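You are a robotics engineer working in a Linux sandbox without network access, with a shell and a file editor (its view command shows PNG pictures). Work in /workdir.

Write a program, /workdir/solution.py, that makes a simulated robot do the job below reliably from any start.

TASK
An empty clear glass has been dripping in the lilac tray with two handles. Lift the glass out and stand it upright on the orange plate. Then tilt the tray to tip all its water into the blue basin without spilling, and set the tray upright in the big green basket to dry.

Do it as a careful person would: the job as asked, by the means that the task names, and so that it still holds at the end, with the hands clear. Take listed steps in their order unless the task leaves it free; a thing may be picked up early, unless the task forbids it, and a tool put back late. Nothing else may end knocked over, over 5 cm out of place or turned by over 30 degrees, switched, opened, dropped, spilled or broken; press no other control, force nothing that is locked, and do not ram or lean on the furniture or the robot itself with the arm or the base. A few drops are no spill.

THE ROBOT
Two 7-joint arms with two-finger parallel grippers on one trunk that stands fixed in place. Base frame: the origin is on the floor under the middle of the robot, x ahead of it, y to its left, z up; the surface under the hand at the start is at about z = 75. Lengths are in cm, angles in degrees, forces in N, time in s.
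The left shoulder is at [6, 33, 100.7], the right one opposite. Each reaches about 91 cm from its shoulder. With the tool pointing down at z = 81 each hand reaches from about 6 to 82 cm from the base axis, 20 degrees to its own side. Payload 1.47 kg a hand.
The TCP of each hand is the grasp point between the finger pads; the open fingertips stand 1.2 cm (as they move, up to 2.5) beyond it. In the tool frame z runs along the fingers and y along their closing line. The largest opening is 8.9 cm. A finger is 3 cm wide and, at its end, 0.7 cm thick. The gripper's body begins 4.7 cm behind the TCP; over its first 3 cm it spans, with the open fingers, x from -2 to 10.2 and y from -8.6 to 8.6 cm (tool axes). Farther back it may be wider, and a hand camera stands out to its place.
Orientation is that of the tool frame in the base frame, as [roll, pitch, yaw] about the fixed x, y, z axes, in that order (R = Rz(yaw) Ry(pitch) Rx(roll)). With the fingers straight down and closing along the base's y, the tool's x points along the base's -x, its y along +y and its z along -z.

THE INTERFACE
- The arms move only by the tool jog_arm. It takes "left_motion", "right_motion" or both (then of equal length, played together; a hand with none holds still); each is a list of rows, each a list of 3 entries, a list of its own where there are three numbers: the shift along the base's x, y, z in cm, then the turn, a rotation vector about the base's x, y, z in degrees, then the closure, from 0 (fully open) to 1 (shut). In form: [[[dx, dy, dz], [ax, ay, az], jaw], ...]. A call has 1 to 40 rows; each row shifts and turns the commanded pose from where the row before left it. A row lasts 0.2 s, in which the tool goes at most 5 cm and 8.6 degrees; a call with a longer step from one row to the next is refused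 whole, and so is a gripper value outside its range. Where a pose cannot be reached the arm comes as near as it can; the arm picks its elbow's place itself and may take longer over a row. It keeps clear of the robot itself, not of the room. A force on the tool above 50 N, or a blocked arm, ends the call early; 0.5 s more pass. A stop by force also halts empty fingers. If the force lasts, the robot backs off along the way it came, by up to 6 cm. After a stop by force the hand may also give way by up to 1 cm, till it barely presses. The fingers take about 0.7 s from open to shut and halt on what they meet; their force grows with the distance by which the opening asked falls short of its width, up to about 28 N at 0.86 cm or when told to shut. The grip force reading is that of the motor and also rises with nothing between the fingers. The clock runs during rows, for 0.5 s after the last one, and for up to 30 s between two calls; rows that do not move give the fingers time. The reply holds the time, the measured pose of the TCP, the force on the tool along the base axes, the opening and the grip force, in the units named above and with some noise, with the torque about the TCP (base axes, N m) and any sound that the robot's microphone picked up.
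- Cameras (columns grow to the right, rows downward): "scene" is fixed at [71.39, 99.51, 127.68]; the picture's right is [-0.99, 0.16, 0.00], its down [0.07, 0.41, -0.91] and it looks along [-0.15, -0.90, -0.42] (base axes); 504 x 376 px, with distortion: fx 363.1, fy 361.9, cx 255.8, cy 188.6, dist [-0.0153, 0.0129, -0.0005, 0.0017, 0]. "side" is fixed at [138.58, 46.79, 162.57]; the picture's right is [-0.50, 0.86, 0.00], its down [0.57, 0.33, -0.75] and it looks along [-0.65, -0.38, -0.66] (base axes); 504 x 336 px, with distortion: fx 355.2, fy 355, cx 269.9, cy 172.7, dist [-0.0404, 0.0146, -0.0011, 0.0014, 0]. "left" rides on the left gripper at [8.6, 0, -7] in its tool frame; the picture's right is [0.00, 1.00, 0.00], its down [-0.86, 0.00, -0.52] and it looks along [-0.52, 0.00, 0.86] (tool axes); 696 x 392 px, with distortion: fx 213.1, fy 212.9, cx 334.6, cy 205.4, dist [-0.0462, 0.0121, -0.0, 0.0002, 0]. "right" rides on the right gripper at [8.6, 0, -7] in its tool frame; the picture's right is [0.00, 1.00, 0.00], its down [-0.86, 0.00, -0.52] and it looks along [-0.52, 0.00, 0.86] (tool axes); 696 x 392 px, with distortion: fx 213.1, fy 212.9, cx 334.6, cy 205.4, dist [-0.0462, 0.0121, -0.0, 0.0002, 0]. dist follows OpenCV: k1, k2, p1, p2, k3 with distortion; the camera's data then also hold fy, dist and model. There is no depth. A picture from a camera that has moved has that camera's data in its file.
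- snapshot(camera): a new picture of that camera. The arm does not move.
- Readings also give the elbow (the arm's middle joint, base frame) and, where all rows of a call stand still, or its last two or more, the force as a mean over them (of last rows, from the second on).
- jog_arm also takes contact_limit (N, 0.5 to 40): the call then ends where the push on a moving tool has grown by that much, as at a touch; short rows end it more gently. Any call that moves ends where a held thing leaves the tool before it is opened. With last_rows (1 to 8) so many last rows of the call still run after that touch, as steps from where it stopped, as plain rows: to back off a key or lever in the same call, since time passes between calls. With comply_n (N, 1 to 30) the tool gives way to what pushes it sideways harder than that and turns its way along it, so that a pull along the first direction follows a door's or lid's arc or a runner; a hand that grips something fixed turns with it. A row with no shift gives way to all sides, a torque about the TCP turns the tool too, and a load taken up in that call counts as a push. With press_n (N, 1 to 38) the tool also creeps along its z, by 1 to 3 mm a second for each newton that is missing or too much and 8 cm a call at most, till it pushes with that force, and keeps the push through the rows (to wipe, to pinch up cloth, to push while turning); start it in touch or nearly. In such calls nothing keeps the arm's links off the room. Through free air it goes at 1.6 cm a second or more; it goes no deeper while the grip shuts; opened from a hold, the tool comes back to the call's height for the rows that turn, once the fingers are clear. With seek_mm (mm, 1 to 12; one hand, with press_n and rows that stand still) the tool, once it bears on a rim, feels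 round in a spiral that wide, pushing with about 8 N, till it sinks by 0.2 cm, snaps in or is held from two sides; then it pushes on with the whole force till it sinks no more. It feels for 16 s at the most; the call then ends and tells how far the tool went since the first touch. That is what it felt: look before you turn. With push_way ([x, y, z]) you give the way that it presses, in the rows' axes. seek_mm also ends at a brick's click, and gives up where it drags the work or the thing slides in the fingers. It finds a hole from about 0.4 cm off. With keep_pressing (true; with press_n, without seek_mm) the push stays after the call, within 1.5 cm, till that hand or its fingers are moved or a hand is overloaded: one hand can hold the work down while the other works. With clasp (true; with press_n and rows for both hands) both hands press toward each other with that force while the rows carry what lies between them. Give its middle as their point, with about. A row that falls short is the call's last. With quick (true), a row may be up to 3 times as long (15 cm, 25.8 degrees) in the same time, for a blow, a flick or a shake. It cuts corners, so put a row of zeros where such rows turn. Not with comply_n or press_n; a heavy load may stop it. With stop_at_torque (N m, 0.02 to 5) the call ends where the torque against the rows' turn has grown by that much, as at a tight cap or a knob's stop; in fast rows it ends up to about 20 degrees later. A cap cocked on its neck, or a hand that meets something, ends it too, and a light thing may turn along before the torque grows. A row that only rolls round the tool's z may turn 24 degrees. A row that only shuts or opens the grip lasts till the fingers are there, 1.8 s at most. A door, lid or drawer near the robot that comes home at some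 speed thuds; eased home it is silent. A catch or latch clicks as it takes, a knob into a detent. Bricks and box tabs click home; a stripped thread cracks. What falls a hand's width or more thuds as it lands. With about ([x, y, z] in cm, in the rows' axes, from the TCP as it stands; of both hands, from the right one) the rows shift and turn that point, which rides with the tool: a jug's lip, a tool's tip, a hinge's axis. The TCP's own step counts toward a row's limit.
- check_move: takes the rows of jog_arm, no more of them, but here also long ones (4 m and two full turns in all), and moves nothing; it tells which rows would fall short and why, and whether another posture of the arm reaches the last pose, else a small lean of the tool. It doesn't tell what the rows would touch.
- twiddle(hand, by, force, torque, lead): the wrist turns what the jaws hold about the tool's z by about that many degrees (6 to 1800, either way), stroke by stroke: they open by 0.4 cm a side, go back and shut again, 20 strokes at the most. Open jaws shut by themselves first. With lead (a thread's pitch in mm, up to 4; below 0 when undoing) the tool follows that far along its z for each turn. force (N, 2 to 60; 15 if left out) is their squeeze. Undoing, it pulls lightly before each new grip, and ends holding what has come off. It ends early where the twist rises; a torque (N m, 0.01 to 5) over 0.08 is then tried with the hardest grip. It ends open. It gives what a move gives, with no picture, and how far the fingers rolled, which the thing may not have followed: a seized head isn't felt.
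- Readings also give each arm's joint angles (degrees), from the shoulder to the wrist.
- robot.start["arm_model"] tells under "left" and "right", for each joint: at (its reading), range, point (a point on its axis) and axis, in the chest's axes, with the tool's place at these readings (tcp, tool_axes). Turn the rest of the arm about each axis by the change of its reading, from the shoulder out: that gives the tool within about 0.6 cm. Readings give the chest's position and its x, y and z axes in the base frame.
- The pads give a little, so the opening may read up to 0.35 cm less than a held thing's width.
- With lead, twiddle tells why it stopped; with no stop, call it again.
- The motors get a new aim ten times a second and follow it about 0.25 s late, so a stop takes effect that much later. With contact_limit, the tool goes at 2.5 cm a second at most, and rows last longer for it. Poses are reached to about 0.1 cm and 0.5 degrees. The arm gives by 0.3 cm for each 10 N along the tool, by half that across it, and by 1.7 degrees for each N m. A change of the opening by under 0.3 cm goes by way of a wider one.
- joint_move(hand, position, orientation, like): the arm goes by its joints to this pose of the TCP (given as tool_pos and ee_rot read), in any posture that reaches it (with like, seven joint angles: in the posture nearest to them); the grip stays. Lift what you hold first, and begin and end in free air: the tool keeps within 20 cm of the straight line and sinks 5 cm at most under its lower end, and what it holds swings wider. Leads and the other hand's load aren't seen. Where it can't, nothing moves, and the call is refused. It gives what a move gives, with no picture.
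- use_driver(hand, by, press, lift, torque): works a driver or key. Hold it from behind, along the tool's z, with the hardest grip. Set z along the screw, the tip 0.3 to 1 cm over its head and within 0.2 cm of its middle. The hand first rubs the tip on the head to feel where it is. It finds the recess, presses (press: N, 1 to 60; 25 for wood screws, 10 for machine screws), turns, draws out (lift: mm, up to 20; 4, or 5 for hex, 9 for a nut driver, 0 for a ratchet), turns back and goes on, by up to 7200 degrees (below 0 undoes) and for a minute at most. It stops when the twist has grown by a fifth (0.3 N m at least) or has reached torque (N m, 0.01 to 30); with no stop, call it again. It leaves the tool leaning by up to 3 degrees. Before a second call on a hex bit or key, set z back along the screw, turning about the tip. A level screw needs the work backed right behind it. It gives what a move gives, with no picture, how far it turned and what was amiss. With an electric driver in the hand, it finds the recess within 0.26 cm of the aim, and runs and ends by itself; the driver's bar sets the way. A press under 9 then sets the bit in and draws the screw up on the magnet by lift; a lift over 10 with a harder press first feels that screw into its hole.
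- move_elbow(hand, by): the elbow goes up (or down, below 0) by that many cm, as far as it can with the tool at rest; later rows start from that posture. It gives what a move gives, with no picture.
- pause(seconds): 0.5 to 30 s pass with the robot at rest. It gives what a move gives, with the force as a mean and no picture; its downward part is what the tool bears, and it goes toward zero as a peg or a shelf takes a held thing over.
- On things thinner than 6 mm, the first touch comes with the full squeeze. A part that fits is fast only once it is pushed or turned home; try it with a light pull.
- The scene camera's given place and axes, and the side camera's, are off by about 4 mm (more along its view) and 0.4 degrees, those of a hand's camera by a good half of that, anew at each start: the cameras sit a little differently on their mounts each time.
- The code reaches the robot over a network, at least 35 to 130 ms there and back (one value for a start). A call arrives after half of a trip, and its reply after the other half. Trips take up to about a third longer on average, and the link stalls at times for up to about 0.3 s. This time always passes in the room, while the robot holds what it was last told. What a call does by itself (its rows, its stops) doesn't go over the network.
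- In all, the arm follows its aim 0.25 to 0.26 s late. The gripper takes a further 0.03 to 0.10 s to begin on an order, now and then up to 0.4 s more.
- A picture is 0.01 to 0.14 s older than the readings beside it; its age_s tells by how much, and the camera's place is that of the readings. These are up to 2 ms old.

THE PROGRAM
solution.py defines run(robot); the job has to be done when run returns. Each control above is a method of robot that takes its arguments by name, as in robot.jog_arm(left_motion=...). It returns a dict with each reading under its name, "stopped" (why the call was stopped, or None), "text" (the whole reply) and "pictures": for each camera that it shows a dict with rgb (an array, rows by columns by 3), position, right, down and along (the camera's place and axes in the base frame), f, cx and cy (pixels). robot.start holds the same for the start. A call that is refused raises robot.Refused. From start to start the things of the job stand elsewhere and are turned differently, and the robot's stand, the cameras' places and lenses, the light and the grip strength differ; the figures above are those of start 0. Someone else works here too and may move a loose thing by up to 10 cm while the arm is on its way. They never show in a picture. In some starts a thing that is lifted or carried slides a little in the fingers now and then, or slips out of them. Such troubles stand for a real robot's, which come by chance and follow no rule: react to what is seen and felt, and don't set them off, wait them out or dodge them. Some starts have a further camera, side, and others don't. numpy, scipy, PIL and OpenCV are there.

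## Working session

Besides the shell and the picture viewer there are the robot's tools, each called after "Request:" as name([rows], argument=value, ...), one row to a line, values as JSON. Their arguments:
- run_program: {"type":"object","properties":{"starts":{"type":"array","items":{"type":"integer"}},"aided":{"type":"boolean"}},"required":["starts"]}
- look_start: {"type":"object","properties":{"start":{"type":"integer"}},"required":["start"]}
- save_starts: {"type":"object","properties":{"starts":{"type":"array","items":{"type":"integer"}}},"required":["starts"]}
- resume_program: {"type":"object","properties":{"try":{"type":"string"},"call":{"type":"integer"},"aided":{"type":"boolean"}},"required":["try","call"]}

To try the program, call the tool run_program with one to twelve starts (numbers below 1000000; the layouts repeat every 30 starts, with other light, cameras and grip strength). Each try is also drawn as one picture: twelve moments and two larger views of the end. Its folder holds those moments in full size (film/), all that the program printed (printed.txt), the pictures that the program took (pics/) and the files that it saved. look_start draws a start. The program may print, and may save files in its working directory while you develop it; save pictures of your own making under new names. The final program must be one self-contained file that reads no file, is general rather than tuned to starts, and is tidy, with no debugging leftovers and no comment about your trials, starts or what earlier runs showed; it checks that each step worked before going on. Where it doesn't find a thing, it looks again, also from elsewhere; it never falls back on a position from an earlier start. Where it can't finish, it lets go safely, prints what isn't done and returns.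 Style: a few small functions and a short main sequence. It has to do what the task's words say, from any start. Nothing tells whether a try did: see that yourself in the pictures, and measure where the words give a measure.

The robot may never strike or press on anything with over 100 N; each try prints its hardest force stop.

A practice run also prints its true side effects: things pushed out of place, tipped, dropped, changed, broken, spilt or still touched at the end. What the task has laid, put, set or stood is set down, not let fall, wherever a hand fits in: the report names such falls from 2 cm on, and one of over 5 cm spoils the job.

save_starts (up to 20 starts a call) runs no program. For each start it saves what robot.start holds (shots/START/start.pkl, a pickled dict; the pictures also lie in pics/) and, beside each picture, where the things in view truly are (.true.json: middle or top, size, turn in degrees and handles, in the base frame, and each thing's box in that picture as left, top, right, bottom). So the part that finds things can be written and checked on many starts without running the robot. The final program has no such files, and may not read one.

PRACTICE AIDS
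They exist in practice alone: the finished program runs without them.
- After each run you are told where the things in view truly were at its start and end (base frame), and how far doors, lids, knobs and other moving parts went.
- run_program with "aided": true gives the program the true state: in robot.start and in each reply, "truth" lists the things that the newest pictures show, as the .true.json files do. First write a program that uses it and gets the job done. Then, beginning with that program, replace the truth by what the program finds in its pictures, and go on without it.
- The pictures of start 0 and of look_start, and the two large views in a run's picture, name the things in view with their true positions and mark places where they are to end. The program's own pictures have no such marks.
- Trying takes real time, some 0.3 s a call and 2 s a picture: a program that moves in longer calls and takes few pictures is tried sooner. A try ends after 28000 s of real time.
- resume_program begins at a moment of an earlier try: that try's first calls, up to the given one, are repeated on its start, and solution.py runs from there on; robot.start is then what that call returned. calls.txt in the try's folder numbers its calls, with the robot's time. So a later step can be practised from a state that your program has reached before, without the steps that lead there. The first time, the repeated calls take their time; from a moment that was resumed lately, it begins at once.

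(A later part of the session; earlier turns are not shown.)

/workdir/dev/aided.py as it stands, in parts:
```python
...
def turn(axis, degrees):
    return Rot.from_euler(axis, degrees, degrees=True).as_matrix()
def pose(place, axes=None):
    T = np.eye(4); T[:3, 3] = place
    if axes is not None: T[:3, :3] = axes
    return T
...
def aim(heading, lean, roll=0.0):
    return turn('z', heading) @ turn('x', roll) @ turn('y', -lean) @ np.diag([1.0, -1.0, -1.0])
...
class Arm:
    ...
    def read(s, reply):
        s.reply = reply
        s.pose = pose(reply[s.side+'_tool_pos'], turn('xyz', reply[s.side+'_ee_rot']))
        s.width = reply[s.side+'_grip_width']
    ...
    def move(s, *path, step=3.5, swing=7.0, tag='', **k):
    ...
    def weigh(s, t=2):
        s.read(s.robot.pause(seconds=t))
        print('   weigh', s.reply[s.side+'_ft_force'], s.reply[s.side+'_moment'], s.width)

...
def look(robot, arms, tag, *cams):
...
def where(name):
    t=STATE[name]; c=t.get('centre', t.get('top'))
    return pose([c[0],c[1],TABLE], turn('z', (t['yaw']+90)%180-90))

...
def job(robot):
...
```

```bash
cd /workdir; cat dev/aided.py; echo ------; cat dev/common.py; echo -----; cat dev/showlog.py; cat dev/summ.sh; ls runs
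```

```text
import numpy as np, pickle
from scipy.spatial.transform import Rotation as Rot

UP = np.array([0.0, 0.0, 1.0])
TABLE = 75.0
def turn(axis, degrees):
    return Rot.from_euler(axis, degrees, degrees=True).as_matrix()
def pose(place, axes=None):
    T = np.eye(4); T[:3, 3] = place
    if axes is not None: T[:3, :3] = axes
    return T
def apply(T, points):
    return np.asarray(points) @ T[:3, :3].T + T[:3, 3]
def shifted(T, by):
    return pose(T[:3, 3] + by, T[:3, :3])
def gap(A, B):
    return B[:3, 3] - A[:3, 3], Rot.from_matrix(B[:3, :3] @ A[:3, :3].T).as_rotvec(degrees=True)
def aim(heading, lean, roll=0.0):
    return turn('z', heading) @ turn('x', roll) @ turn('y', -lean) @ np.diag([1.0, -1.0, -1.0])
def yaw_of(T): return np.degrees(np.arctan2(T[1,0],T[0,0]))

LOG=[]
class Arm:
    def __init__(s, robot, side):
        s.robot, s.side, s.jaw = robot, side, 0.0
        s.read(robot.start); s.target = s.pose
    def read(s, reply):
        s.reply = reply
        s.pose = pose(reply[s.side+'_tool_pos'], turn('xyz', reply[s.side+'_ee_rot']))
        s.width = reply[s.side+'_grip_width']
    def rows(s, path, step, swing):
        rows, here = [], s.target
        for goal in path:
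            d, w = gap(here, goal)
            n = max(1, int(np.ceil(max(np.linalg.norm(d)/step, np.linalg.norm(w)/swing))))
            rows += [[(d/n).tolist(), (w/n).tolist(), s.jaw]]*n
            here = goal
        return rows
    def move(s, *path, step=3.5, swing=7.0, tag='', **k):
        rows = s.rows(path, step, swing)
        for i in range(0, len(rows), 40):
            s.read(s.robot.jog_arm(**{s.side+'_motion': rows[i:i+40]}, **k))
            if s.reply['stopped']: break
        d, w = map(np.linalg.norm, gap(s.pose, path[-1]))
        ok = not s.reply['stopped'] and d < 0.8 and w < 3
        s.target = path[-1] if ok else s.pose
        r=s.reply
        print('%5.1f'%r['t'], s.side[0], tag, s.pose[:3,3], 'err %.2f %.1f'%(d,w), 'F', r[s.side+'_ft_force'], 'w', s.width, 'q', np.round(r[s.side+'_joint angles']).astype(int).tolist(), (r['stopped'] or '')[:110], [l for l in r['text'].split('\n') if 'sound' in l or 'heard' in l or 'short' in l])
        return ok
    def grip(s, jaw):
        s.jaw = jaw
        s.read(s.robot.jog_arm(**{s.side+'_motion': [[[0,0,0],[0,0,0],jaw]]}))
        print('   grip', s.width, s.reply[s.side+'_finger_force'])
    def weigh(s, t=2):
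        s.read(s.robot.pause(seconds=t))
        print('   weigh', s.reply[s.side+'_ft_force'], s.reply[s.side+'_moment'], s.width)

STATE={}
def look(robot, arms, tag, *cams):
    for cam in cams:
        r = robot.snapshot(camera=cam)
        for t in r['truth']:
            old = STATE.get(t['name'])
            c = np.array(t.get('centre', t.get('top')))
            if old and t['name'] not in ('tumbler','deep tray') and np.linalg.norm(c-old.get('centre', old.get('top')))>.25: print('   MOVED', tag, t['name'], old.get('centre', old.get('top')), c, old['yaw'], t['yaw'])
            STATE[t['name']] = t
        LOG.append(dict(tag=tag, cam=cam, pic=r['pictures'][cam], truth=dict(STATE), poses={a.side:a.pose for a in arms}, widths={a.side:a.width for a in arms}))
    t=STATE['deep tray']; g=STATE['tumbler']
    print('   see', tag, 'glass', g['centre'], g['tilt'], 'tray', t['centre'], t['yaw'], t['tilt'])
def where(name):
    t=STATE[name]; c=t.get('centre', t.get('top'))
    return pose([c[0],c[1],TABLE], turn('z', (t['yaw']+90)%180-90))

HAND=np.array([[sx*1.5,sy*3.0,z] for sx in(-1,1) for sy in(-1,1) for z in (2.5,-1.5)]+
 [[sx*1.3,sy*6.3,-4.5] for sx in(-1,1) for sy in(-1,1)]+
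 [[a*np.sign(np.cos(t))*abs(np.cos(t))**p,b*np.sign(np.sin(t))*abs(np.sin(t))**p,z] for a,b,z,p in[(2.3,4.9,-4.7,.5),(2.8,5.2,-8,.5),(3.2,5,-11,.55),(3.6,4.6,-14,.6),(3.8,3.9,-16,1),(3.8,3.8,-18.5,1)] for t in np.arange(12)*np.pi/6]+
 [[-5.6,sy*1.5,z] for sy in(-1,1) for z in(-7.8,-12)]+[[10.8,sy*1.5,-8] for sy in(-1,1)])
def rr(p,hx,hy,r):
    qx=np.abs(p[...,0])-hx+r; qy=np.abs(p[...,1])-hy+r
    return np.hypot(np.maximum(qx,0),np.maximum(qy,0))+np.minimum(np.maximum(qx,qy),0)-r
def room(P,B):
    p=apply(np.linalg.inv(B),P); h=np.clip(p[...,2],.7,16.6)-.7
    d=-rr(p,13.4+.235*h,20.5+.28*h,4+.1*h)
    up=np.maximum(p[...,2]-16.6,0)
    return np.where(up>0,np.hypot(np.where(d>0,d,np.minimum(d+2.2,0)),up),d)
t=np.arange(24)*np.pi/12
def sq(h,n): return np.stack([h*np.sign(np.cos(t))*abs(np.cos(t))**(2/n),h*np.sign(np.sin(t))*abs(np.sin(t))**(2/n)],-1)
TRAY=np.vstack([np.c_[sq(9.4,6),np.full(24,0)],np.c_[sq(11,6),np.full(24,5.4)],[[sx*12.1,sy*3.75,6] for sx in(-1,1) for sy in(-1,1)]])
SH=np.array([6,33,100.7])
def plan(B,hold):
    best=(-9,)
    a,b=np.meshgrid(np.arange(-4,4.1,.25),np.arange(-9,9.1,1)); off=np.stack([a.ravel(),b.ravel(),0*a.ravel()+.7],-1)
    C=apply(B,off)
    for az in range(-75,30,5):
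        G=pose([0,0,0],turn('z',az))@hold; H=G[:3,:3]; tcp=C+G[:3,3]
        ct=room(C[:,None]+TRAY@turn('z',az).T,B).min(1)
        ch=room(tcp[:,None]+HAND@H.T,B).min(1)
        p7=tcp-24.7*H[:,2]; e=SH-p7; e-=np.outer(e@H[:,2],H[:,2]); e/=np.linalg.norm(e,axis=1)[:,None]
        W=p7+7.6*e; cr=64.9-np.linalg.norm(W-SH,axis=1)
        side=np.cross(e,H[:,2])
        cw=np.min([room(W+k*side,B) for k in(-3,0,3)],0)-4.6
        cw=np.minimum(cw,room(p7+3.5*H[:,2]+3.5*e,B)-3.2)
        m=np.min([ct,ch,3*cr,cw],0); s=np.minimum(m,2.5)-.04*np.linalg.norm(off[:,:2],axis=1)-.003*abs(az)
        i=s.argmax()
        if s[i]>best[0]: best=(s[i],pose(C[i],turn('z',az)),np.round([az,*off[i,:2],ct[i],ch[i],cr[i],cw[i]],1))
    print('   plan', best[2])
    return best[1]

def run(robot):
    import contextlib
    LOG.clear(); STATE.clear()
    try:
        with open('trace.txt','w') as f, contextlib.redirect_stdout(f): job(robot)
    finally: pickle.dump(LOG, open('log.pkl','wb'))

def job(robot):
    L, R = Arm(robot,'left'), Arm(robot,'right'); A=(L,R)
    for t in robot.start['truth']: STATE[t['name']]=t
    print('START glass', STATE['tumbler']['centre'])
    for c,p in robot.start['pictures'].items(): LOG.append(dict(tag='start',cam=c,pic=p,truth=dict(STATE),poses={a.side:a.pose for a in A},widths={a.side:a.width for a in A}))
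    L.move(pose([45,36,114], aim(-60,40)), tag='park'); look(robot,A,'park','left')
    G=aim(65,20); u=turn('z',65)[:,0]
    for attempt in range(3):
        g=where('tumbler')[:3,3]
        R.move(pose(g-5.7*u+[0,0,21],G), tag='over'); look(robot,A,'over','right')
        g=where('tumbler')[:3,3]; at=pose(g+.7*u+[0,0,7.2],G)
        R.move(shifted(at,[0,0,5.8]), tag='near'); look(robot,A,'near','right')
        if np.linalg.norm(where('tumbler')[:3,3]-g)>.2: continue
        R.move(at, step=.5, contact_limit=4, tag='down'); look(robot,A,'down','right')
        R.grip(.3)
        if R.width>7 and R.move(shifted(at,[0,0,7.3]), step=1.5, tag='lift') and R.width>7:
            look(robot,A,'lift','right')
            p=where('deep plate')[:3,3]; h=np.degrees(np.arctan2(p[1]+33,p[0]-6))+15; v=turn('z',h)[:,0]
            path=[]; T=where('deep tray'); n=int(np.linalg.norm(p-g)/1.5)
            C=np.array([g+(p-g)*k/n for k in range(1,n+1)])
            need=np.maximum(np.where(rr(apply(np.linalg.inv(T),C),11,12.1,4)<4.5,7.3,1.2), np.where(np.linalg.norm(C-p,axis=1)<15.7,4.2,1.2))
            for k in range(n):
                z=np.max(need-1.5*np.abs(np.arange(n)-k)); hh=65+(h-65)*(k+1)/n
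                path.append(pose(C[k]+.7*turn('z',hh)[:,0]+[0,0,7.2+z],aim(hh,20)))
            if R.move(*path, step=2.5, tag='carry'): break
        look(robot,A,'lost','right'); R.grip(0); R.move(shifted(R.pose,[0,0,14])); R.weigh(3); look(robot,A,'lost2','right','left','scene')
        if STATE['tumbler']['tilt']>20: return
    look(robot,A,'plate','right')
    p=where('deep plate')[:3,3]; at=pose(p+.7*v+[0,0,7.2],aim(h,20))
    R.move(shifted(at,[0,0,2.5]), step=2, tag='lower')
    R.move(shifted(at,[0,0,-1.5]), step=.25, contact_limit=3, tag='set'); R.weigh(1); look(robot,A,'set','right')
    R.grip(0)
    R.move(shifted(at,[0,0,7]), pose(p-5.7*v+[0,0,21],aim(h,20)), step=2, tag='off'); look(robot,A,'stood','right')
    R.move(pose([52,-26,116],aim(55,65)), tag='watch'); look(robot,A,'watch','right')
    L.move(pose([70,28,114], aim(0,45)), tag='basket'); look(robot,A,'basket','left')
    hold=pose([0,-10.05,4.6],aim(0,25,19))
    L.jaw=.5
    for attempt in range(3):
        T=where('deep tray')@pose([0,0,0],turn('z',-90))
        L.move(shifted(T@hold,[0,0,20]), tag='tray'); look(robot,A,'tray','left')
        T=where('deep tray')@pose([0,0,0],turn('z',-90))
        L.move(T@pose([0,-2.2,7])@hold, tag='tray2'); look(robot,A,'tray2','left')
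        if np.linalg.norm(where('deep tray')[:3,3]-T[:3,3])>.3: continue
        L.move(T@hold, step=.5, contact_limit=4, tag='down'); L.weigh(2)
        L.grip(1)
        if L.move(T@pose([0,-1,3])@hold, T@pose([0,-4,12])@hold, T@pose([0,-4,18])@hold, T@pose([0,0,20])@hold, step=1.5, tag='lift') and L.width>.8: break
        look(robot,A,'lost','left','right'); L.grip(.5)
    L.weigh(2); look(robot,A,'held','left','right')
    b=where('rinsing basin')[:3,3]
    way=np.degrees(np.arctan2(b[1]-33,b[0]-6))+90
    def pouring(b, tip, high):
        d=turn('z',way)
        return pose(b-2.5*d[:,0]+[0,0,10.6+high], d@turn('y',tip)@turn('z',-45))@pose([-8.75,-8.75,-6.1])@hold
    L.move(pouring(b,0,15.5), step=2.5, swing=6, tag='basin'); look(robot,A,'basin','left','right','scene')
    b=where('rinsing basin')[:3,3]
    def at(tip): return pouring(b,tip,np.interp(tip,[0,30,60,105],[15.5,6.5,3.5,3]))
    L.move(at(0), *[at(a) for a in [4,8,12,16,20]+list(range(23,65,3))+list(range(66,107,5))], step=2.5, swing=6, tag='pour'); L.weigh(3)
    look(robot,A,'poured','right')
    L.move(*[at(a) for a in range(98,10,-7)], pouring(b,0,15.5), tag='back'); L.weigh(2)
    P=plan(where('basket'),hold)
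    out=P[:3,3]-SH; out[2]=0; out/=np.linalg.norm(out)
    L.move(shifted(P@hold,-3*out+[0,0,19.5]), tag='above'); look(robot,A,'above','left','right')
    P=plan(where('basket'),hold)
    L.move(shifted(P@hold,-3*out+[0,0,19.5]), shifted(P@hold,-1*out+[0,0,11]), shifted(P@hold,[0,0,4]), step=1, contact_limit=5, tag='in'); look(robot,A,'in','left')
    L.move(shifted(P@hold,[0,0,-1.5]), step=.25, contact_limit=3, tag='set'); L.weigh(1); look(robot,A,'down','left')
    L.grip(.68)
    S=L.target
    L.move(shifted(S,[0,0,5]), shifted(S,-3*out+[0,0,16]), step=1, tag='out'); look(robot,A,'out','left')
    L.move(pose(P[:3,3]*[1,1,0]-14*out+[0,0,106], aim(0,45)), tag='done'); look(robot,A,'done','left')
------
import json, pickle, glob, os, numpy as np
def truth(s):
    T={}
    for f in glob.glob(f'/workdir/shots/{s}/pics/*.true.json'):
        for t in json.load(open(f))['things']:
            T[t['name']]=t
    return T
def start(s):
    return pickle.load(open(f'/workdir/shots/{s}/start.pkl','rb'))
import cv2
def pic(run, n):
    f=glob.glob(f'/workdir/runs/{run}*/pics/{n}.png')[0]
    d=json.load(open(f[:-4]+'.json'))
    for k in ('position','right','down','along','dist'): d[k]=np.array(d[k],float)
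    d['rgb']=cv2.imread(f)[...,::-1].copy()
    return d
def project(c, P):
    d=np.asarray(P,float)-c['position']
    z=d@c['along']; x=d@c['right']/z; y=d@c['down']/z
    k1,k2,p1,p2,k3=c['dist']; r=x*x+y*y
    g=1+k1*r+k2*r*r+k3*r**3
    u=c['f']*(x*g+2*p1*x*y+p2*(r+2*x*x))+c['cx']; v=c['fy']*(y*g+p1*(r+2*y*y)+2*p2*x*y)+c['cy']
    bad=(z<=0)|(r>6)
    return np.stack([np.where(bad,-1e4,u),np.where(bad,-1e4,v)],-1)
def plane(c, o, a, b, ra, rb, res, grid=1):
    A=np.arange(ra[0],ra[1],res); B=np.arange(rb[0],rb[1],res)
    P=np.array(o,float)+A[None,:,None]*np.array(a,float)+B[:,None,None]*np.array(b,float)
    uv=project(c,P).astype(np.float32)
    im=cv2.remap(c['rgb'],uv[...,0],uv[...,1],cv2.INTER_CUBIC)
    if grid:
        ov=im.copy()
        for t in range(int(np.ceil(ra[0]/grid)),int(ra[1]/grid)+1):
            x=int(round((t*grid-ra[0])/res)); cv2.line(ov,(x,0),(x,im.shape[0]),(255,0,0) if t%5==0 else (0,0,0),1)
        for t in range(int(np.ceil(rb[0]/grid)),int(rb[1]/grid)+1):
            y=int(round((t*grid-rb[0])/res)); cv2.line(ov,(0,y),(im.shape[1],y),(255,0,0) if t%5==0 else (0,0,0),1)
        im=cv2.addWeighted(im,.75,ov,.25,0)
    return im
-----
import sys
from common import *; from mont import *
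run=sys.argv[1]; cols=int(sys.argv[2]); sc=float(sys.argv[3]); tags=sys.argv[4:]
LOG=pickle.load(open(glob.glob(f'/workdir/runs/{run}*/log.pkl')[0],'rb'))
E=[e for e in LOG if not tags or e['tag'] in tags or e['tag']+':'+e['cam'] in tags]
mont([cv2.resize(e['pic']['rgb'],None,fx=sc,fy=sc,interpolation=cv2.INTER_AREA if sc<1 else cv2.INTER_CUBIC) for e in E],cols,'/workdir/dev/v/m1.png',[e['tag']+':'+e['cam'] for e in E])
cd /workdir/runs; grep MOVED $1*/trace.txt
for d in $(ls -d $1* | sort -V); do echo -n "${d#*_}: "; grep "see \(over\|near\|lift\|plate \|set\|lost\)" $d/trace.txt | sed 's/tray \[.*//; s/see//; s/glass//' | awk '{ if ($1 ~ /lost/) printf " %s %s%s%s %s", $1,$2,$3,$4,$5; else if ($1=="over"||$1=="near") printf " %s%s", $2,$3; else printf " %s %s", $4,$5}'; echo -n " |"; grep "see \(held\|basin\|poured\|above\|in \|done\)" $d/trace.txt | awk '{printf " %s", $NF}'; grep " l \(down\|in\) " $d/trace.txt | sed 's/.* q \(\[[^]]*\]\).*/ \1/; s/, /,/g' | tr -d '\n'; grep -v " set " $d/trace.txt | grep stopped | sed 's/\[[^]]*\]//g' | cut -c1-120 | tr -d '\n'; echo; done
003_start0
004_start0
005_start0
006_start6
007_start0
008_start1
008_start10
008_start11
008_start12
008_start2
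008_start3
008_start4
008_start5
008_start6
008_start7
008_start8
008_start9
009_start13
009_start14
009_start15
009_start16
009_start17
009_start18
009_start19
009_start20
009_start21
009_start22
009_start23
009_start7
```

```bash
cd /workdir; ls runs/009_start17; cat runs/009_start17/trace.txt | cut -c1-260 | head -80; cat runs/009_start17/printed.txt | cut -c1-300 | head -60
```

```text
calls.txt
film
film.png
log.pkl
pics
printed.txt
solution.py
trace.txt
START glass [55.0, -3.0, 80.0]
  4.2 l park [ 45.06  35.96 114.15] err 0.17 0.4 F [0.2, -0.6, 0.1] w 8.89 q [24, -33, -37, 123, 20, 71, -75]  []
   see park glass [55.0, -3.0, 80.0] 0 tray [55.0, -3.0, 78.1] 0.0 0
  8.3 r over [52.55 -8.01 95.74] err 0.31 0.3 F [0.4, 0.2, 0.2] w 8.91 q [31, 2, -7, 121, 19, 43, -53]  []
   see over glass [55.0, -3.0, 80.0] 0 tray [55.0, -3.0, 78.1] 0.0 0
  9.6 r near [55.36 -2.19 87.88] err 0.22 0.3 F [0.3, 0.8, 0.4] w 8.91 q [33, 18, -4, 115, 23, 33, -53]  []
   see near glass [55.0, -3.0, 80.0] 0 tray [55.0, -3.0, 78.1] 0.0 0
 12.8 r down [55.34 -2.34 82.19] err 0.05 0.3 F [-0.1, 0.0, 1.0] w 8.91 q [33, 24, -2, 117, 28, 26, -59]  []
   see down glass [55.0, -3.0, 80.0] 0 tray [55.0, -3.0, 78.1] 0.0 0
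   grip 7.78 27.1
 15.5 r lift [55.35 -2.44 89.43] err 0.12 0.2 F [1.0, -0.6, -2.4] w 7.78 q [34, 16, -5, 115, 23, 35, -53]  []
   see lift glass [55.0, -3.1, 87.3] 0 tray [55.0, -3.0, 78.1] 0.0 0
 20.6 r carry [ 61.36 -35.5   86.3 ] err 0.25 0.2 F [0.3, 0.8, -2.3] w 7.78 q [20, 15, -24, 125, 27, 24, -36]  []
   see plate glass [60.6, -35.7, 84.1] 0 tray [55.0, -3.0, 78.1] 0.0 0
 21.5 r lower [ 61.3  -35.59  84.57] err 0.19 0.2 F [0.8, -0.7, -4.0] w 7.78 q [19, 17, -22, 125, 30, 22, -39]  []
 24.4 r set [ 61.25 -35.59  82.19] err 1.49 0.1 F [0.2, -0.7, -1.1] w 7.78 q [17, 20, -19, 125, 34, 19, -42] stopped in row 12 (right hand): the force on the tool changed by as much as was asked; the commanded pose now  []
   weigh [0.0, 0.1, -2.8] [0.0, 0.03, 0.0] 7.78
   see set glass [60.5, -35.7, 80.0] 0 tray [55.0, -3.0, 78.1] 0.0 0
   grip 8.89 0.1
 29.5 r off [ 54.88 -37.32  95.77] err 0.40 0.3 F [0.3, 1.0, -0.8] w 8.89 q [21, -8, -27, 133, 5, 35, -22]  []
   see stood glass [60.5, -35.7, 80.0] 0 tray [55.0, -3.0, 78.1] 0.0 0
 32.0 r watch [ 51.82 -25.86 115.84] err 0.28 0.2 F [-0.3, 0.0, -0.6] w 8.89 q [52, -43, -47, 136, 31, 35, -73]  []
   see watch glass [60.5, -35.7, 80.0] 0 tray [55.0, -3.0, 78.1] 0.0 0
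 34.5 l basket [ 70.12  28.08 114.03] err 0.15 0.5 F [0.3, 0.8, 0.8] w 8.89 q [14, 3, -10, 106, -7, 26, 10]  []
   see basket glass [60.5, -35.7, 80.0] 0 tray [55.0, -3.0, 78.1] 0.0 0
 37.8 l tray [44.84 -2.88 99.7 ] err 0.19 0.2 F [-0.2, 0.1, 0.4] w 4.4 q [43, -7, -2, 132, 16, 26, -65]  []
   see tray glass [60.5, -35.7, 80.0] 0 tray [55.0, -3.0, 78.1] 0.0 0
 39.4 l tray2 [42.81 -3.09 86.48] err 0.16 0.2 F [0.2, 0.2, -0.1] w 4.4 q [45, 6, 4, 140, 45, 4, -90]  []
   see tray2 glass [60.5, -35.7, 80.0] 0 tray [55.0, -3.0, 78.1] 0.0 0
 43.0 l down [45.06 -2.99 79.68] err 0.14 0.2 F [1.2, -0.3, -0.1] w 4.4 q [31, 22, 20, 129, 80, -3, -128]  []
   weigh [-1.1, -0.3, -0.3] [0.04, 0.01, 0.02] 4.4
   grip 1.37 27.7
 51.0 l lift [44.63 -2.94 99.64] err 0.33 0.2 F [-0.6, 0.0, 0.7] w 0.0 q [44, -8, -2, 132, 16, 26, -65] stopped in row 17 (left hand): the held thing left the tool; the commanded pose is now the measured one []
   see lost glass [60.5, -35.7, 80.0] 0 tray [45.9, -1.1, 78.1] 24.0 0
   grip 4.48 0.0
 53.8 l tray [36.74 -5.09 99.56] err 0.11 0.3 F [0.2, 0.2, -0.5] w 4.48 q [34, -15, 20, 139, -14, 27, -5]  []
   see tray glass [60.5, -35.7, 80.0] 0 tray [45.9, -1.1, 78.1] 24.0 0
 55.3 l tray2 [34.73 -6.05 86.6 ] err 0.04 0.3 F [-0.7, 0.1, -1.5] w 4.48 q [21, 2, 30, 142, -60, 13, 38]  []
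   see tray2 glass [60.5, -35.7, 80.0] 0 tray [45.9, -1.1, 78.1] 24.0 0
 59.0 l down [36.69 -5.15 79.6 ] err 0.05 0.3 F [-0.1, -0.8, -0.2] w 4.48 q [23, 16, 25, 136, -96, 14, 66]  []
   weigh [0.1, -1.1, 0.0] [-0.04, -0.02, -0.03] 4.48
   grip 1.36 27.6
 66.7 l lift [36.56 -5.12 99.49] err 0.20 0.1 F [-0.8, 0.2, -2.2] w 1.43 q [34, -15, 19, 139, -14, 28, -5]  []
   weigh [-0.1, 0.3, -2.1] [-0.06, 0.18, -0.01] 1.43
   see held glass [60.5, -35.7, 80.0] 0 tray [45.7, -1.2, 97.8] 24.0 1
 73.5 l basin [43.86  3.55 99.66] err 0.13 0.5 F [-0.6, 0.2, -1.7] w 1.43 q [21, 14, 34, 99, -33, 89, 92]  []
   see basin glass [60.5, -35.7, 80.0] 0 tray [38.3, 11.9, 97.9] 124.0 1
 80.2 l pour [ 48.23  26.82 107.97] err 0.31 0.4 F [0.6, -0.2, -2.0] w 1.35 q [-8, 6, -16, 114, 63, 107, 2]  []
   weigh [0.0, 0.0, -0.8] [0.07, -0.08, -0.03] 1.35
   see poured glass [60.5, -35.7, 80.0] 0 tray [40.7, 24.5, 101.5] -174.0 107
 89.4 l back [44.06  3.62 99.61] err 0.09 0.4 F [0.7, -0.6, -1.3] w 1.35 q [21, 14, 33, 99, -33, 89, 92]  []
   weigh [0.4, 0.2, -1.6] [-0.07, -0.07, 0.02] 1.35
   plan [10.   0.   0.   2.2  4.7  3.8  2.7]
 95.8 l above [79.42 29.25 99.94] err 0.22 0.2 F [0.1, -0.3, -0.4] w 1.35 q [-2, 43, 20, 60, -44, 66, 31]  []
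   see above glass [60.5, -35.7, 80.0] 0 tray [77.7, 39.2, 97.5] 100.0 3
   plan [10.   0.   0.   2.2  4.7  3.8  2.7]
103.6 l in [82.23 29.63 84.37] err 0.15 0.2 F [0.0, 0.0, -0.6] w 1.35 q [0, 57, 15, 60, -47, 53, 38]  []
   see in glass [60.5, -35.7, 80.0] 0 tray [80.6, 39.5, 82.0] 100.0 3
107.8 l set [82.22 29.53 80.54] err 1.74 0.7 F [0.2, -0.4, 0.9] w 1.35 q [1, 60, 13, 59, -49, 50, 40] stopped in row 17 (left hand): the force on the tool changed by as much as was asked; the commanded pose now l []
   weigh [0.3, -0.1, 0.0] [0.19, -0.05, -0.03] 1.35
   see down glass [60.5, -35.7, 80.0] 0 tray [80.6, 39.5, 78.8] 100.0 0
   grip 2.79 0.1
114.6 l out [79.03 29.31 96.6 ] err 0.21 0.7 F [-0.7, -0.2, -1.4] w 2.79 q [0, 42, 16, 66, -42, 61, 33]  []
   see out glass [60.5, -35.7, 80.0] 0 tray [80.5, 40.2, 78.8] 100.0 0
116.5 l done [ 66.12  38.19 106.09] err 0.44 0.6 F [0.5, 0.5, 0.1] w 2.79 q [-35, -2, 30, 123, 18, 14, -20]  []
   see done glass [60.5, -35.7, 80.0] 0 tray [80.5, 40.2, 78.8] 100.0 0
```

View /workdir/runs/009_start17/film.png

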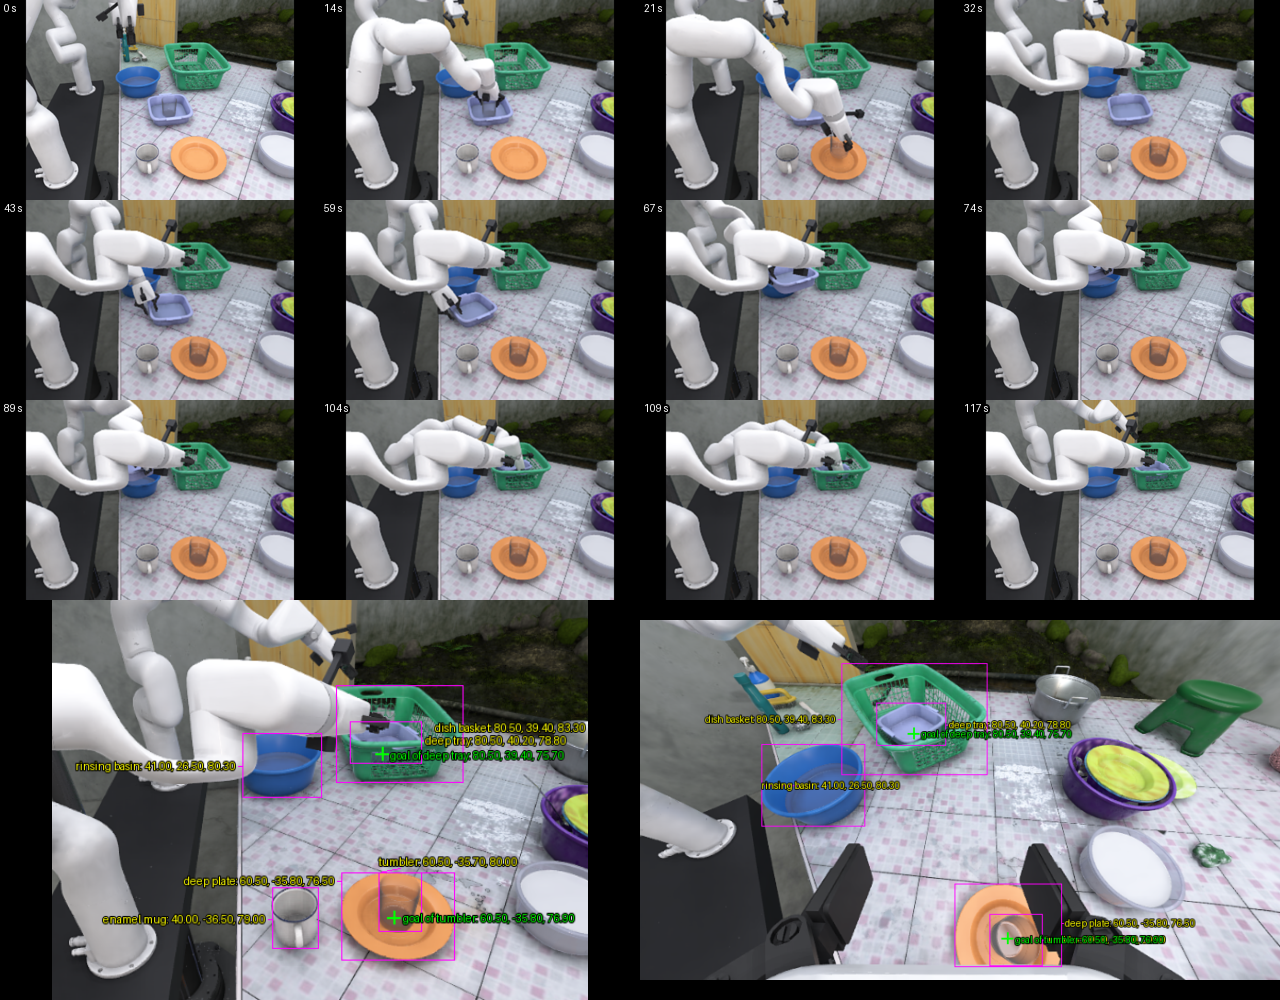

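```bash
cd /workdir; cat runs/009_start17/calls.txt | cut -c1-200; ls runs/009_start17/film; cat runs/009_start17/printed.txt; grep -h "l lift" runs/00[89]*/trace.txt | cut -c1-140
```

```text
1 4.2 s jog_arm
2 4.3 s snapshot
3 8.3 s jog_arm
4 8.4 s snapshot
5 9.6 s jog_arm
6 9.7 s snapshot
7 12.8 s jog_arm
8 12.9 s snapshot
9 13.9 s jog_arm
10 15.5 s jog_arm
11 15.6 s snapshot
12 20.6 s jog_arm
13 20.7 s snapshot
14 21.5 s jog_arm
15 24.4 s jog_arm
16 26.0 s pause
17 26.1 s snapshot
18 27.1 s jog_arm
19 29.5 s jog_arm
20 29.6 s snapshot
21 32.0 s jog_arm
22 32.1 s snapshot
23 34.5 s jog_arm
24 34.6 s snapshot
25 37.8 s jog_arm
26 37.8 s snapshot
27 39.4 s jog_arm
28 39.4 s snapshot
29 43.0 s jog_arm
30 45.6 s pause
31 46.8 s jog_arm
32 51.0 s jog_arm
33 51.1 s snapshot
34 51.2 s snapshot
35 52.4 s jog_arm
36 53.8 s jog_arm
37 53.9 s snapshot
38 55.3 s jog_arm
39 55.4 s snapshot
40 59.0 s jog_arm
41 61.5 s pause
42 62.7 s jog_arm
43 66.7 s jog_arm
44 69.3 s pause
45 69.4 s snapshot
46 69.5 s snapshot
47 73.5 s jog_arm
48 73.5 s snapshot
49 73.7 s snapshot
50 73.8 s snapshot
51 80.2 s jog_arm
52 83.7 s pause
53 83.8 s snapshot
54 89.4 s jog_arm
55 92.0 s pause
56 95.8 s jog_arm
57 95.8 s snapshot
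58 95.9 s snapshot
59 103.6 s jog_arm
60 103.7 s snapshot
61 107.8 s jog_arm
62 109.3 s pause
63 109.4 s snapshot
64 110.6 s jog_arm
65 114.6 s jog_arm
66 114.7 s snapshot
67 116.5 s jog_arm
68 116.6 s snapshot
00_0s.png
01_14s.png
02_21s.png
03_32s.png
04_43s.png
05_59s.png
06_67s.png
07_74s.png
08_89s.png
09_104s.png
10_109s.png
11_117s.png
 50.8 l lift [44.89 -2.78 99.5 ] err 0.24 0.3 F [-0.1, -0.5, -2.2] w 1.39 q [43, -6, -4, 130, 30, 31, -77]  []
 51.4 l lift [44.73  7.05 99.47] err 0.18 0.4 F [-0.6, 0.2, -1.5] w 1.39 q [23, -16, 4, 138, 37, 39, -92]  []
 49.1 l lift [39.76 -3.14 99.36] err 0.29 0.5 F [-0.3, -0.8, -2.5] w 1.35 q [51, -13, -6, 138, 25, 28, -69]  []
 53.5 l lift [40.03  1.95 99.58] err 0.19 0.6 F [0.3, 0.2, -1.0] w 1.41 q [42, -19, -4, 142, 28, 32, -76]  []
 55.1 l lift [39.78  2.08 99.35] err 0.27 0.5 F [-0.1, 0.0, -2.8] w 1.37 q [56, -21, -17, 144, 21, 30, -71]  []
 50.6 l lift [39.98  7.12 99.6 ] err 0.18 0.6 F [-0.2, -0.6, -2.4] w 1.39 q [49, -27, -17, 147, 20, 34, -76]  []
 52.0 l lift [39.74 -3.01 99.6 ] err 0.11 0.2 F [1.2, 0.4, -2.0] w 1.37 q [52, -14, -8, 138, 24, 28, -68]  []
 49.5 l lift [39.91 -3.01 99.54] err 0.09 0.3 F [-0.2, 0.1, -2.5] w 1.36 q [33, -13, 11, 137, 33, 30, -75]  []
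 52.8 l lift [39.96 -2.76 99.66] err 0.27 0.5 F [0.2, -0.1, -2.4] w 1.39 q [39, -14, 4, 137, 30, 30, -73]  []
 76.6 l lift [40.01 -3.06 99.64] err 0.18 0.1 F [-0.7, 0.0, -1.7] w 1.4 q [55, -14, -11, 138, 23, 28, -68]  []
 52.1 l lift [39.69 -2.86 99.55] err 0.22 0.3 F [0.3, -0.3, -0.3] w 1.4 q [42, -14, 2, 138, 29, 29, -72]  []
 51.9 l lift [39.91  1.94 99.59] err 0.09 0.5 F [0.9, 0.4, -1.2] w 1.39 q [53, -20, -14, 143, 22, 31, -72]  []
 51.3 l lift [44.99 -2.96 99.35] err 0.26 0.3 F [-0.1, -0.6, -1.3] w 1.37 q [49, -7, -7, 132, 14, 26, -64]  []
 51.2 l lift [45.03 -2.89 99.53] err 0.15 0.1 F [-0.3, -0.4, -3.1] w 1.36 q [45, -7, -4, 132, 16, 26, -65]  []
 50.5 l lift [45.12 -2.94 99.61] err 0.18 0.2 F [0.2, -0.6, -2.7] w 1.37 q [52, -7, -10, 132, 14, 26, -64]  []
 54.1 l lift [49.99  1.93 99.36] err 0.25 0.4 F [0.9, -0.1, -1.1] w 1.36 q [29, -4, 4, 128, 24, 30, -80]  []
 51.0 l lift [44.63 -2.94 99.64] err 0.33 0.2 F [-0.6, 0.0, 0.7] w 0.0 q [44, -8, -2, 132, 16, 26, -65] stopped in row 17 (left hand): the h
 66.7 l lift [36.56 -5.12 99.49] err 0.20 0.1 F [-0.8, 0.2, -2.2] w 1.43 q [34, -15, 19, 139, -14, 28, -5]  []
 51.8 l lift [45.21 -2.82 99.49] err 0.33 0.2 F [-0.8, 0.9, -1.7] w 1.37 q [51, -7, -10, 132, 15, 25, -65]  []
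 52.1 l lift [44.83  6.98 99.41] err 0.23 0.1 F [1.1, 0.0, -2.2] w 1.36 q [51, -20, -20, 143, 12, 28, -73]  []
 52.0 l lift [44.92 -2.9  99.61] err 0.10 0.2 F [0.2, 0.6, -2.1] w 1.36 q [40, -7, 2, 132, 17, 26, -66]  []
 55.3 l lift [45.2   2.15 99.56] err 0.29 0.2 F [-0.6, -0.2, -2.1] w 1.35 q [48, -13, -12, 137, 16, 26, -71]  []
 50.4 l lift [49.97  2.04 99.53] err 0.08 0.2 F [0.7, -0.1, -1.5] w 1.38 q [38, -5, -5, 129, 23, 29, -79]  []
 50.2 l lift [45.01 -2.94 99.58] err 0.09 0.4 F [-0.1, -0.4, -1.4] w 1.37 q [33, -7, 9, 131, 18, 27, -67]  []
 53.0 l lift [45.18 -3.06 99.27] err 0.41 0.2 F [0.4, -0.4, -1.8] w 1.36 q [58, -7, -16, 132, 13, 25, -63]  []
```

```bash
cd /workdir; python - <<'E'
s=open('dev/aided.py').read()
i=s.index('def job(robot):')
s=s[:i]+'''def job(robot):
    L, R = Arm(robot,'left'), Arm(robot,'right'); A=(L,R); L.jaw=1
    look(robot,A,'a','left','right')
    T=where('deep tray')@pose([0,0,0],turn('z',-90)); hold=pose([0,-10.05,4.6],aim(0,25,19))
    for p in [[0,-1,3],[0,-2,6],[0,-3,9],[0,-4,12],[0,-4,15],[0,-4,18],[0,0,20]]:
        ok=L.move(T@pose(p)@hold, step=1.5, tag='lift'); print(L.reply['left_finger_force'], L.reply['left_moment']); look(robot,A,'s%d'%p[2],'right')
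        if not ok: print(L.reply['text']); break
    L.weigh(3); look(robot,A,'e','right')
'''
open('solution.py','w').write(s)
E
```

```text
(no output)
```

Request:
resume_program(try="009_start17", call=31, aided=true)

```text
start 17: the program ran to its end; ended at 59 s after 16 calls; force stops 0; side effects: spilled 9 ml or g; something was spilt; picture: runs/010_start17/film.png
truly, at the start (base frame, cm): tumbler middle [55.0, -3.0, 80.0], turned -90.0 degrees; deep plate middle [60.5, -35.8, 76.5], turned -178.0 degrees; deep tray middle [55.0, -3.0, 78.1], turned 0.0 degrees; rinsing basin middle [41.0, 26.5, 80.3], turned 1.0 degrees; basket top [80.5, 39.4, 75.7], turned -3.0 degrees
truly, at the end (base frame, cm): tumbler middle [60.6, -35.7, 80.0], turned -143.0 degrees; deep plate middle [60.5, -35.8, 76.5], turned -178.0 degrees; deep tray middle [50.4, -3.0, 78.1], turned 2.0 degrees; rinsing basin middle [41.0, 26.5, 80.3], turned 1.0 degrees; basket top [80.5, 39.4, 75.7], turned -3.0 degrees; enamel mug middle [40.0, -36.5, 79.0], turned -90.0 degrees
```

```bash
cd /workdir; cat runs/010_start17/trace.txt | cut -c1-330; cd dev; python showlog.py 010_start17 3 0.6
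```

```text
   see a glass [60.6, -35.7, 80.0] 0 tray [55.1, -3.0, 78.1] 0.0 0
 48.5 l lift [44.1  -2.95 82.57] err 0.08 0.2 F [0.8, 0.5, -2.8] w 1.41 q [38, 15, 12, 135, 65, 0, -110]  []
27.7 [0.03, 0.26, 0.03]
   see s3 glass [60.6, -35.7, 80.0] 0 tray [54.1, -3.0, 80.7] 0.0 2
 50.5 l lift [43.26 -3.06 85.59] err 0.22 0.4 F [0.7, 0.0, -0.9] w 1.41 q [45, 8, 4, 138, 51, 4, -96]  []
27.9 [-0.04, 0.23, 0.01]
   see s6 glass [60.6, -35.7, 80.0] 0 tray [53.2, -3.1, 83.8] 0.0 1
 51.8 l lift [42.01 -3.03 88.65] err 0.07 0.4 F [0.4, -0.1, -1.8] w 1.36 q [48, 2, 0, 142, 36, 7, -81]  []
28.3 [-0.02, 0.25, -0.01]
   see s9 glass [60.6, -35.7, 80.0] 0 tray [52.0, -3.1, 86.8] 0.0 1
 53.1 l lift [41.12 -3.08 91.67] err 0.13 0.4 F [-0.3, -0.5, -2.9] w 1.36 q [47, -4, 0, 143, 24, 11, -70]  []
27.8 [0.01, 0.19, 0.03]
   see s12 glass [60.6, -35.7, 80.0] 0 tray [51.1, -3.2, 89.9] 0.0 1
 54.2 l lift [41.07 -3.04 94.7 ] err 0.11 0.3 F [-1.5, 0.1, -2.0] w 2.38 q [46, -8, 0, 141, 18, 16, -65]  []
4.2 [-0.1, -0.01, -0.02]
   see s15 glass [60.6, -35.7, 80.0] 0 tray [49.7, -3.4, 88.1] -2.0 28
 55.4 l lift [41.21 -3.01 95.98] err 1.63 0.4 F [0.5, -0.3, 0.9] w 0.01 q [45, -9, 0, 140, 17, 18, -64] stopped in row 2 (left hand): the held thing left the tool; the commanded pose is now the measured one []
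21.9 [0.01, 0.01, 0.05]
   see s18 glass [60.6, -35.7, 80.0] 0 tray [50.4, -3.0, 78.1] 2.0 0
t: 55.4
left_tool_pos: [41.21, -3.01, 95.98]
left_ee_rot: [-159.1, -23.9, -98.9]
left_ft_force: [0.5, -0.3, 0.9]
left_moment: [0.01, 0.01, 0.05]
left_grip_width: 0.01
left_finger_force: 21.9
left_joint angles: [45.0, -8.9, 0.5, 140.5, 17.4, 18.2, -64.0]
left_elbow: [6.52, 32.63, 130.7]
right_tool_pos: [51.73, -25.92, 115.82]
right_ee_rot: [179.5, -64.9, 55.3]
right_ft_force: [0.2, 0.0, 0.5]
right_moment: [-0.01, 0.01, -0.05]
right_grip_width: 8.91
right_finger_force: 0.0
right_joint angles: [51.0, -42.5, -46.7, 135.5, 32.9, 35.8, -74.7]
right_elbow: [-1.95, -48.75, 124.48]
left joints allow a turn about the tool's z of: [170.0, -250.0]
chest position: [-0.01, 0.04, 100.69]
chest axes: [[1.0, 0.0, 0.0002], [0.0, 1.0, -0.0001], [-0.0002, 0.0001, 1.0]]
stopped in row 2 (left hand): the held thing left the tool; the commanded pose is now the measured one
   weigh [0.1, 0.4, 0.4] [0.0, -0.01, -0.01] 0.01
   see e glass [60.6, -35.7, 80.0] 0 tray [50.4, -3.0, 78.1] 2.0 0
```

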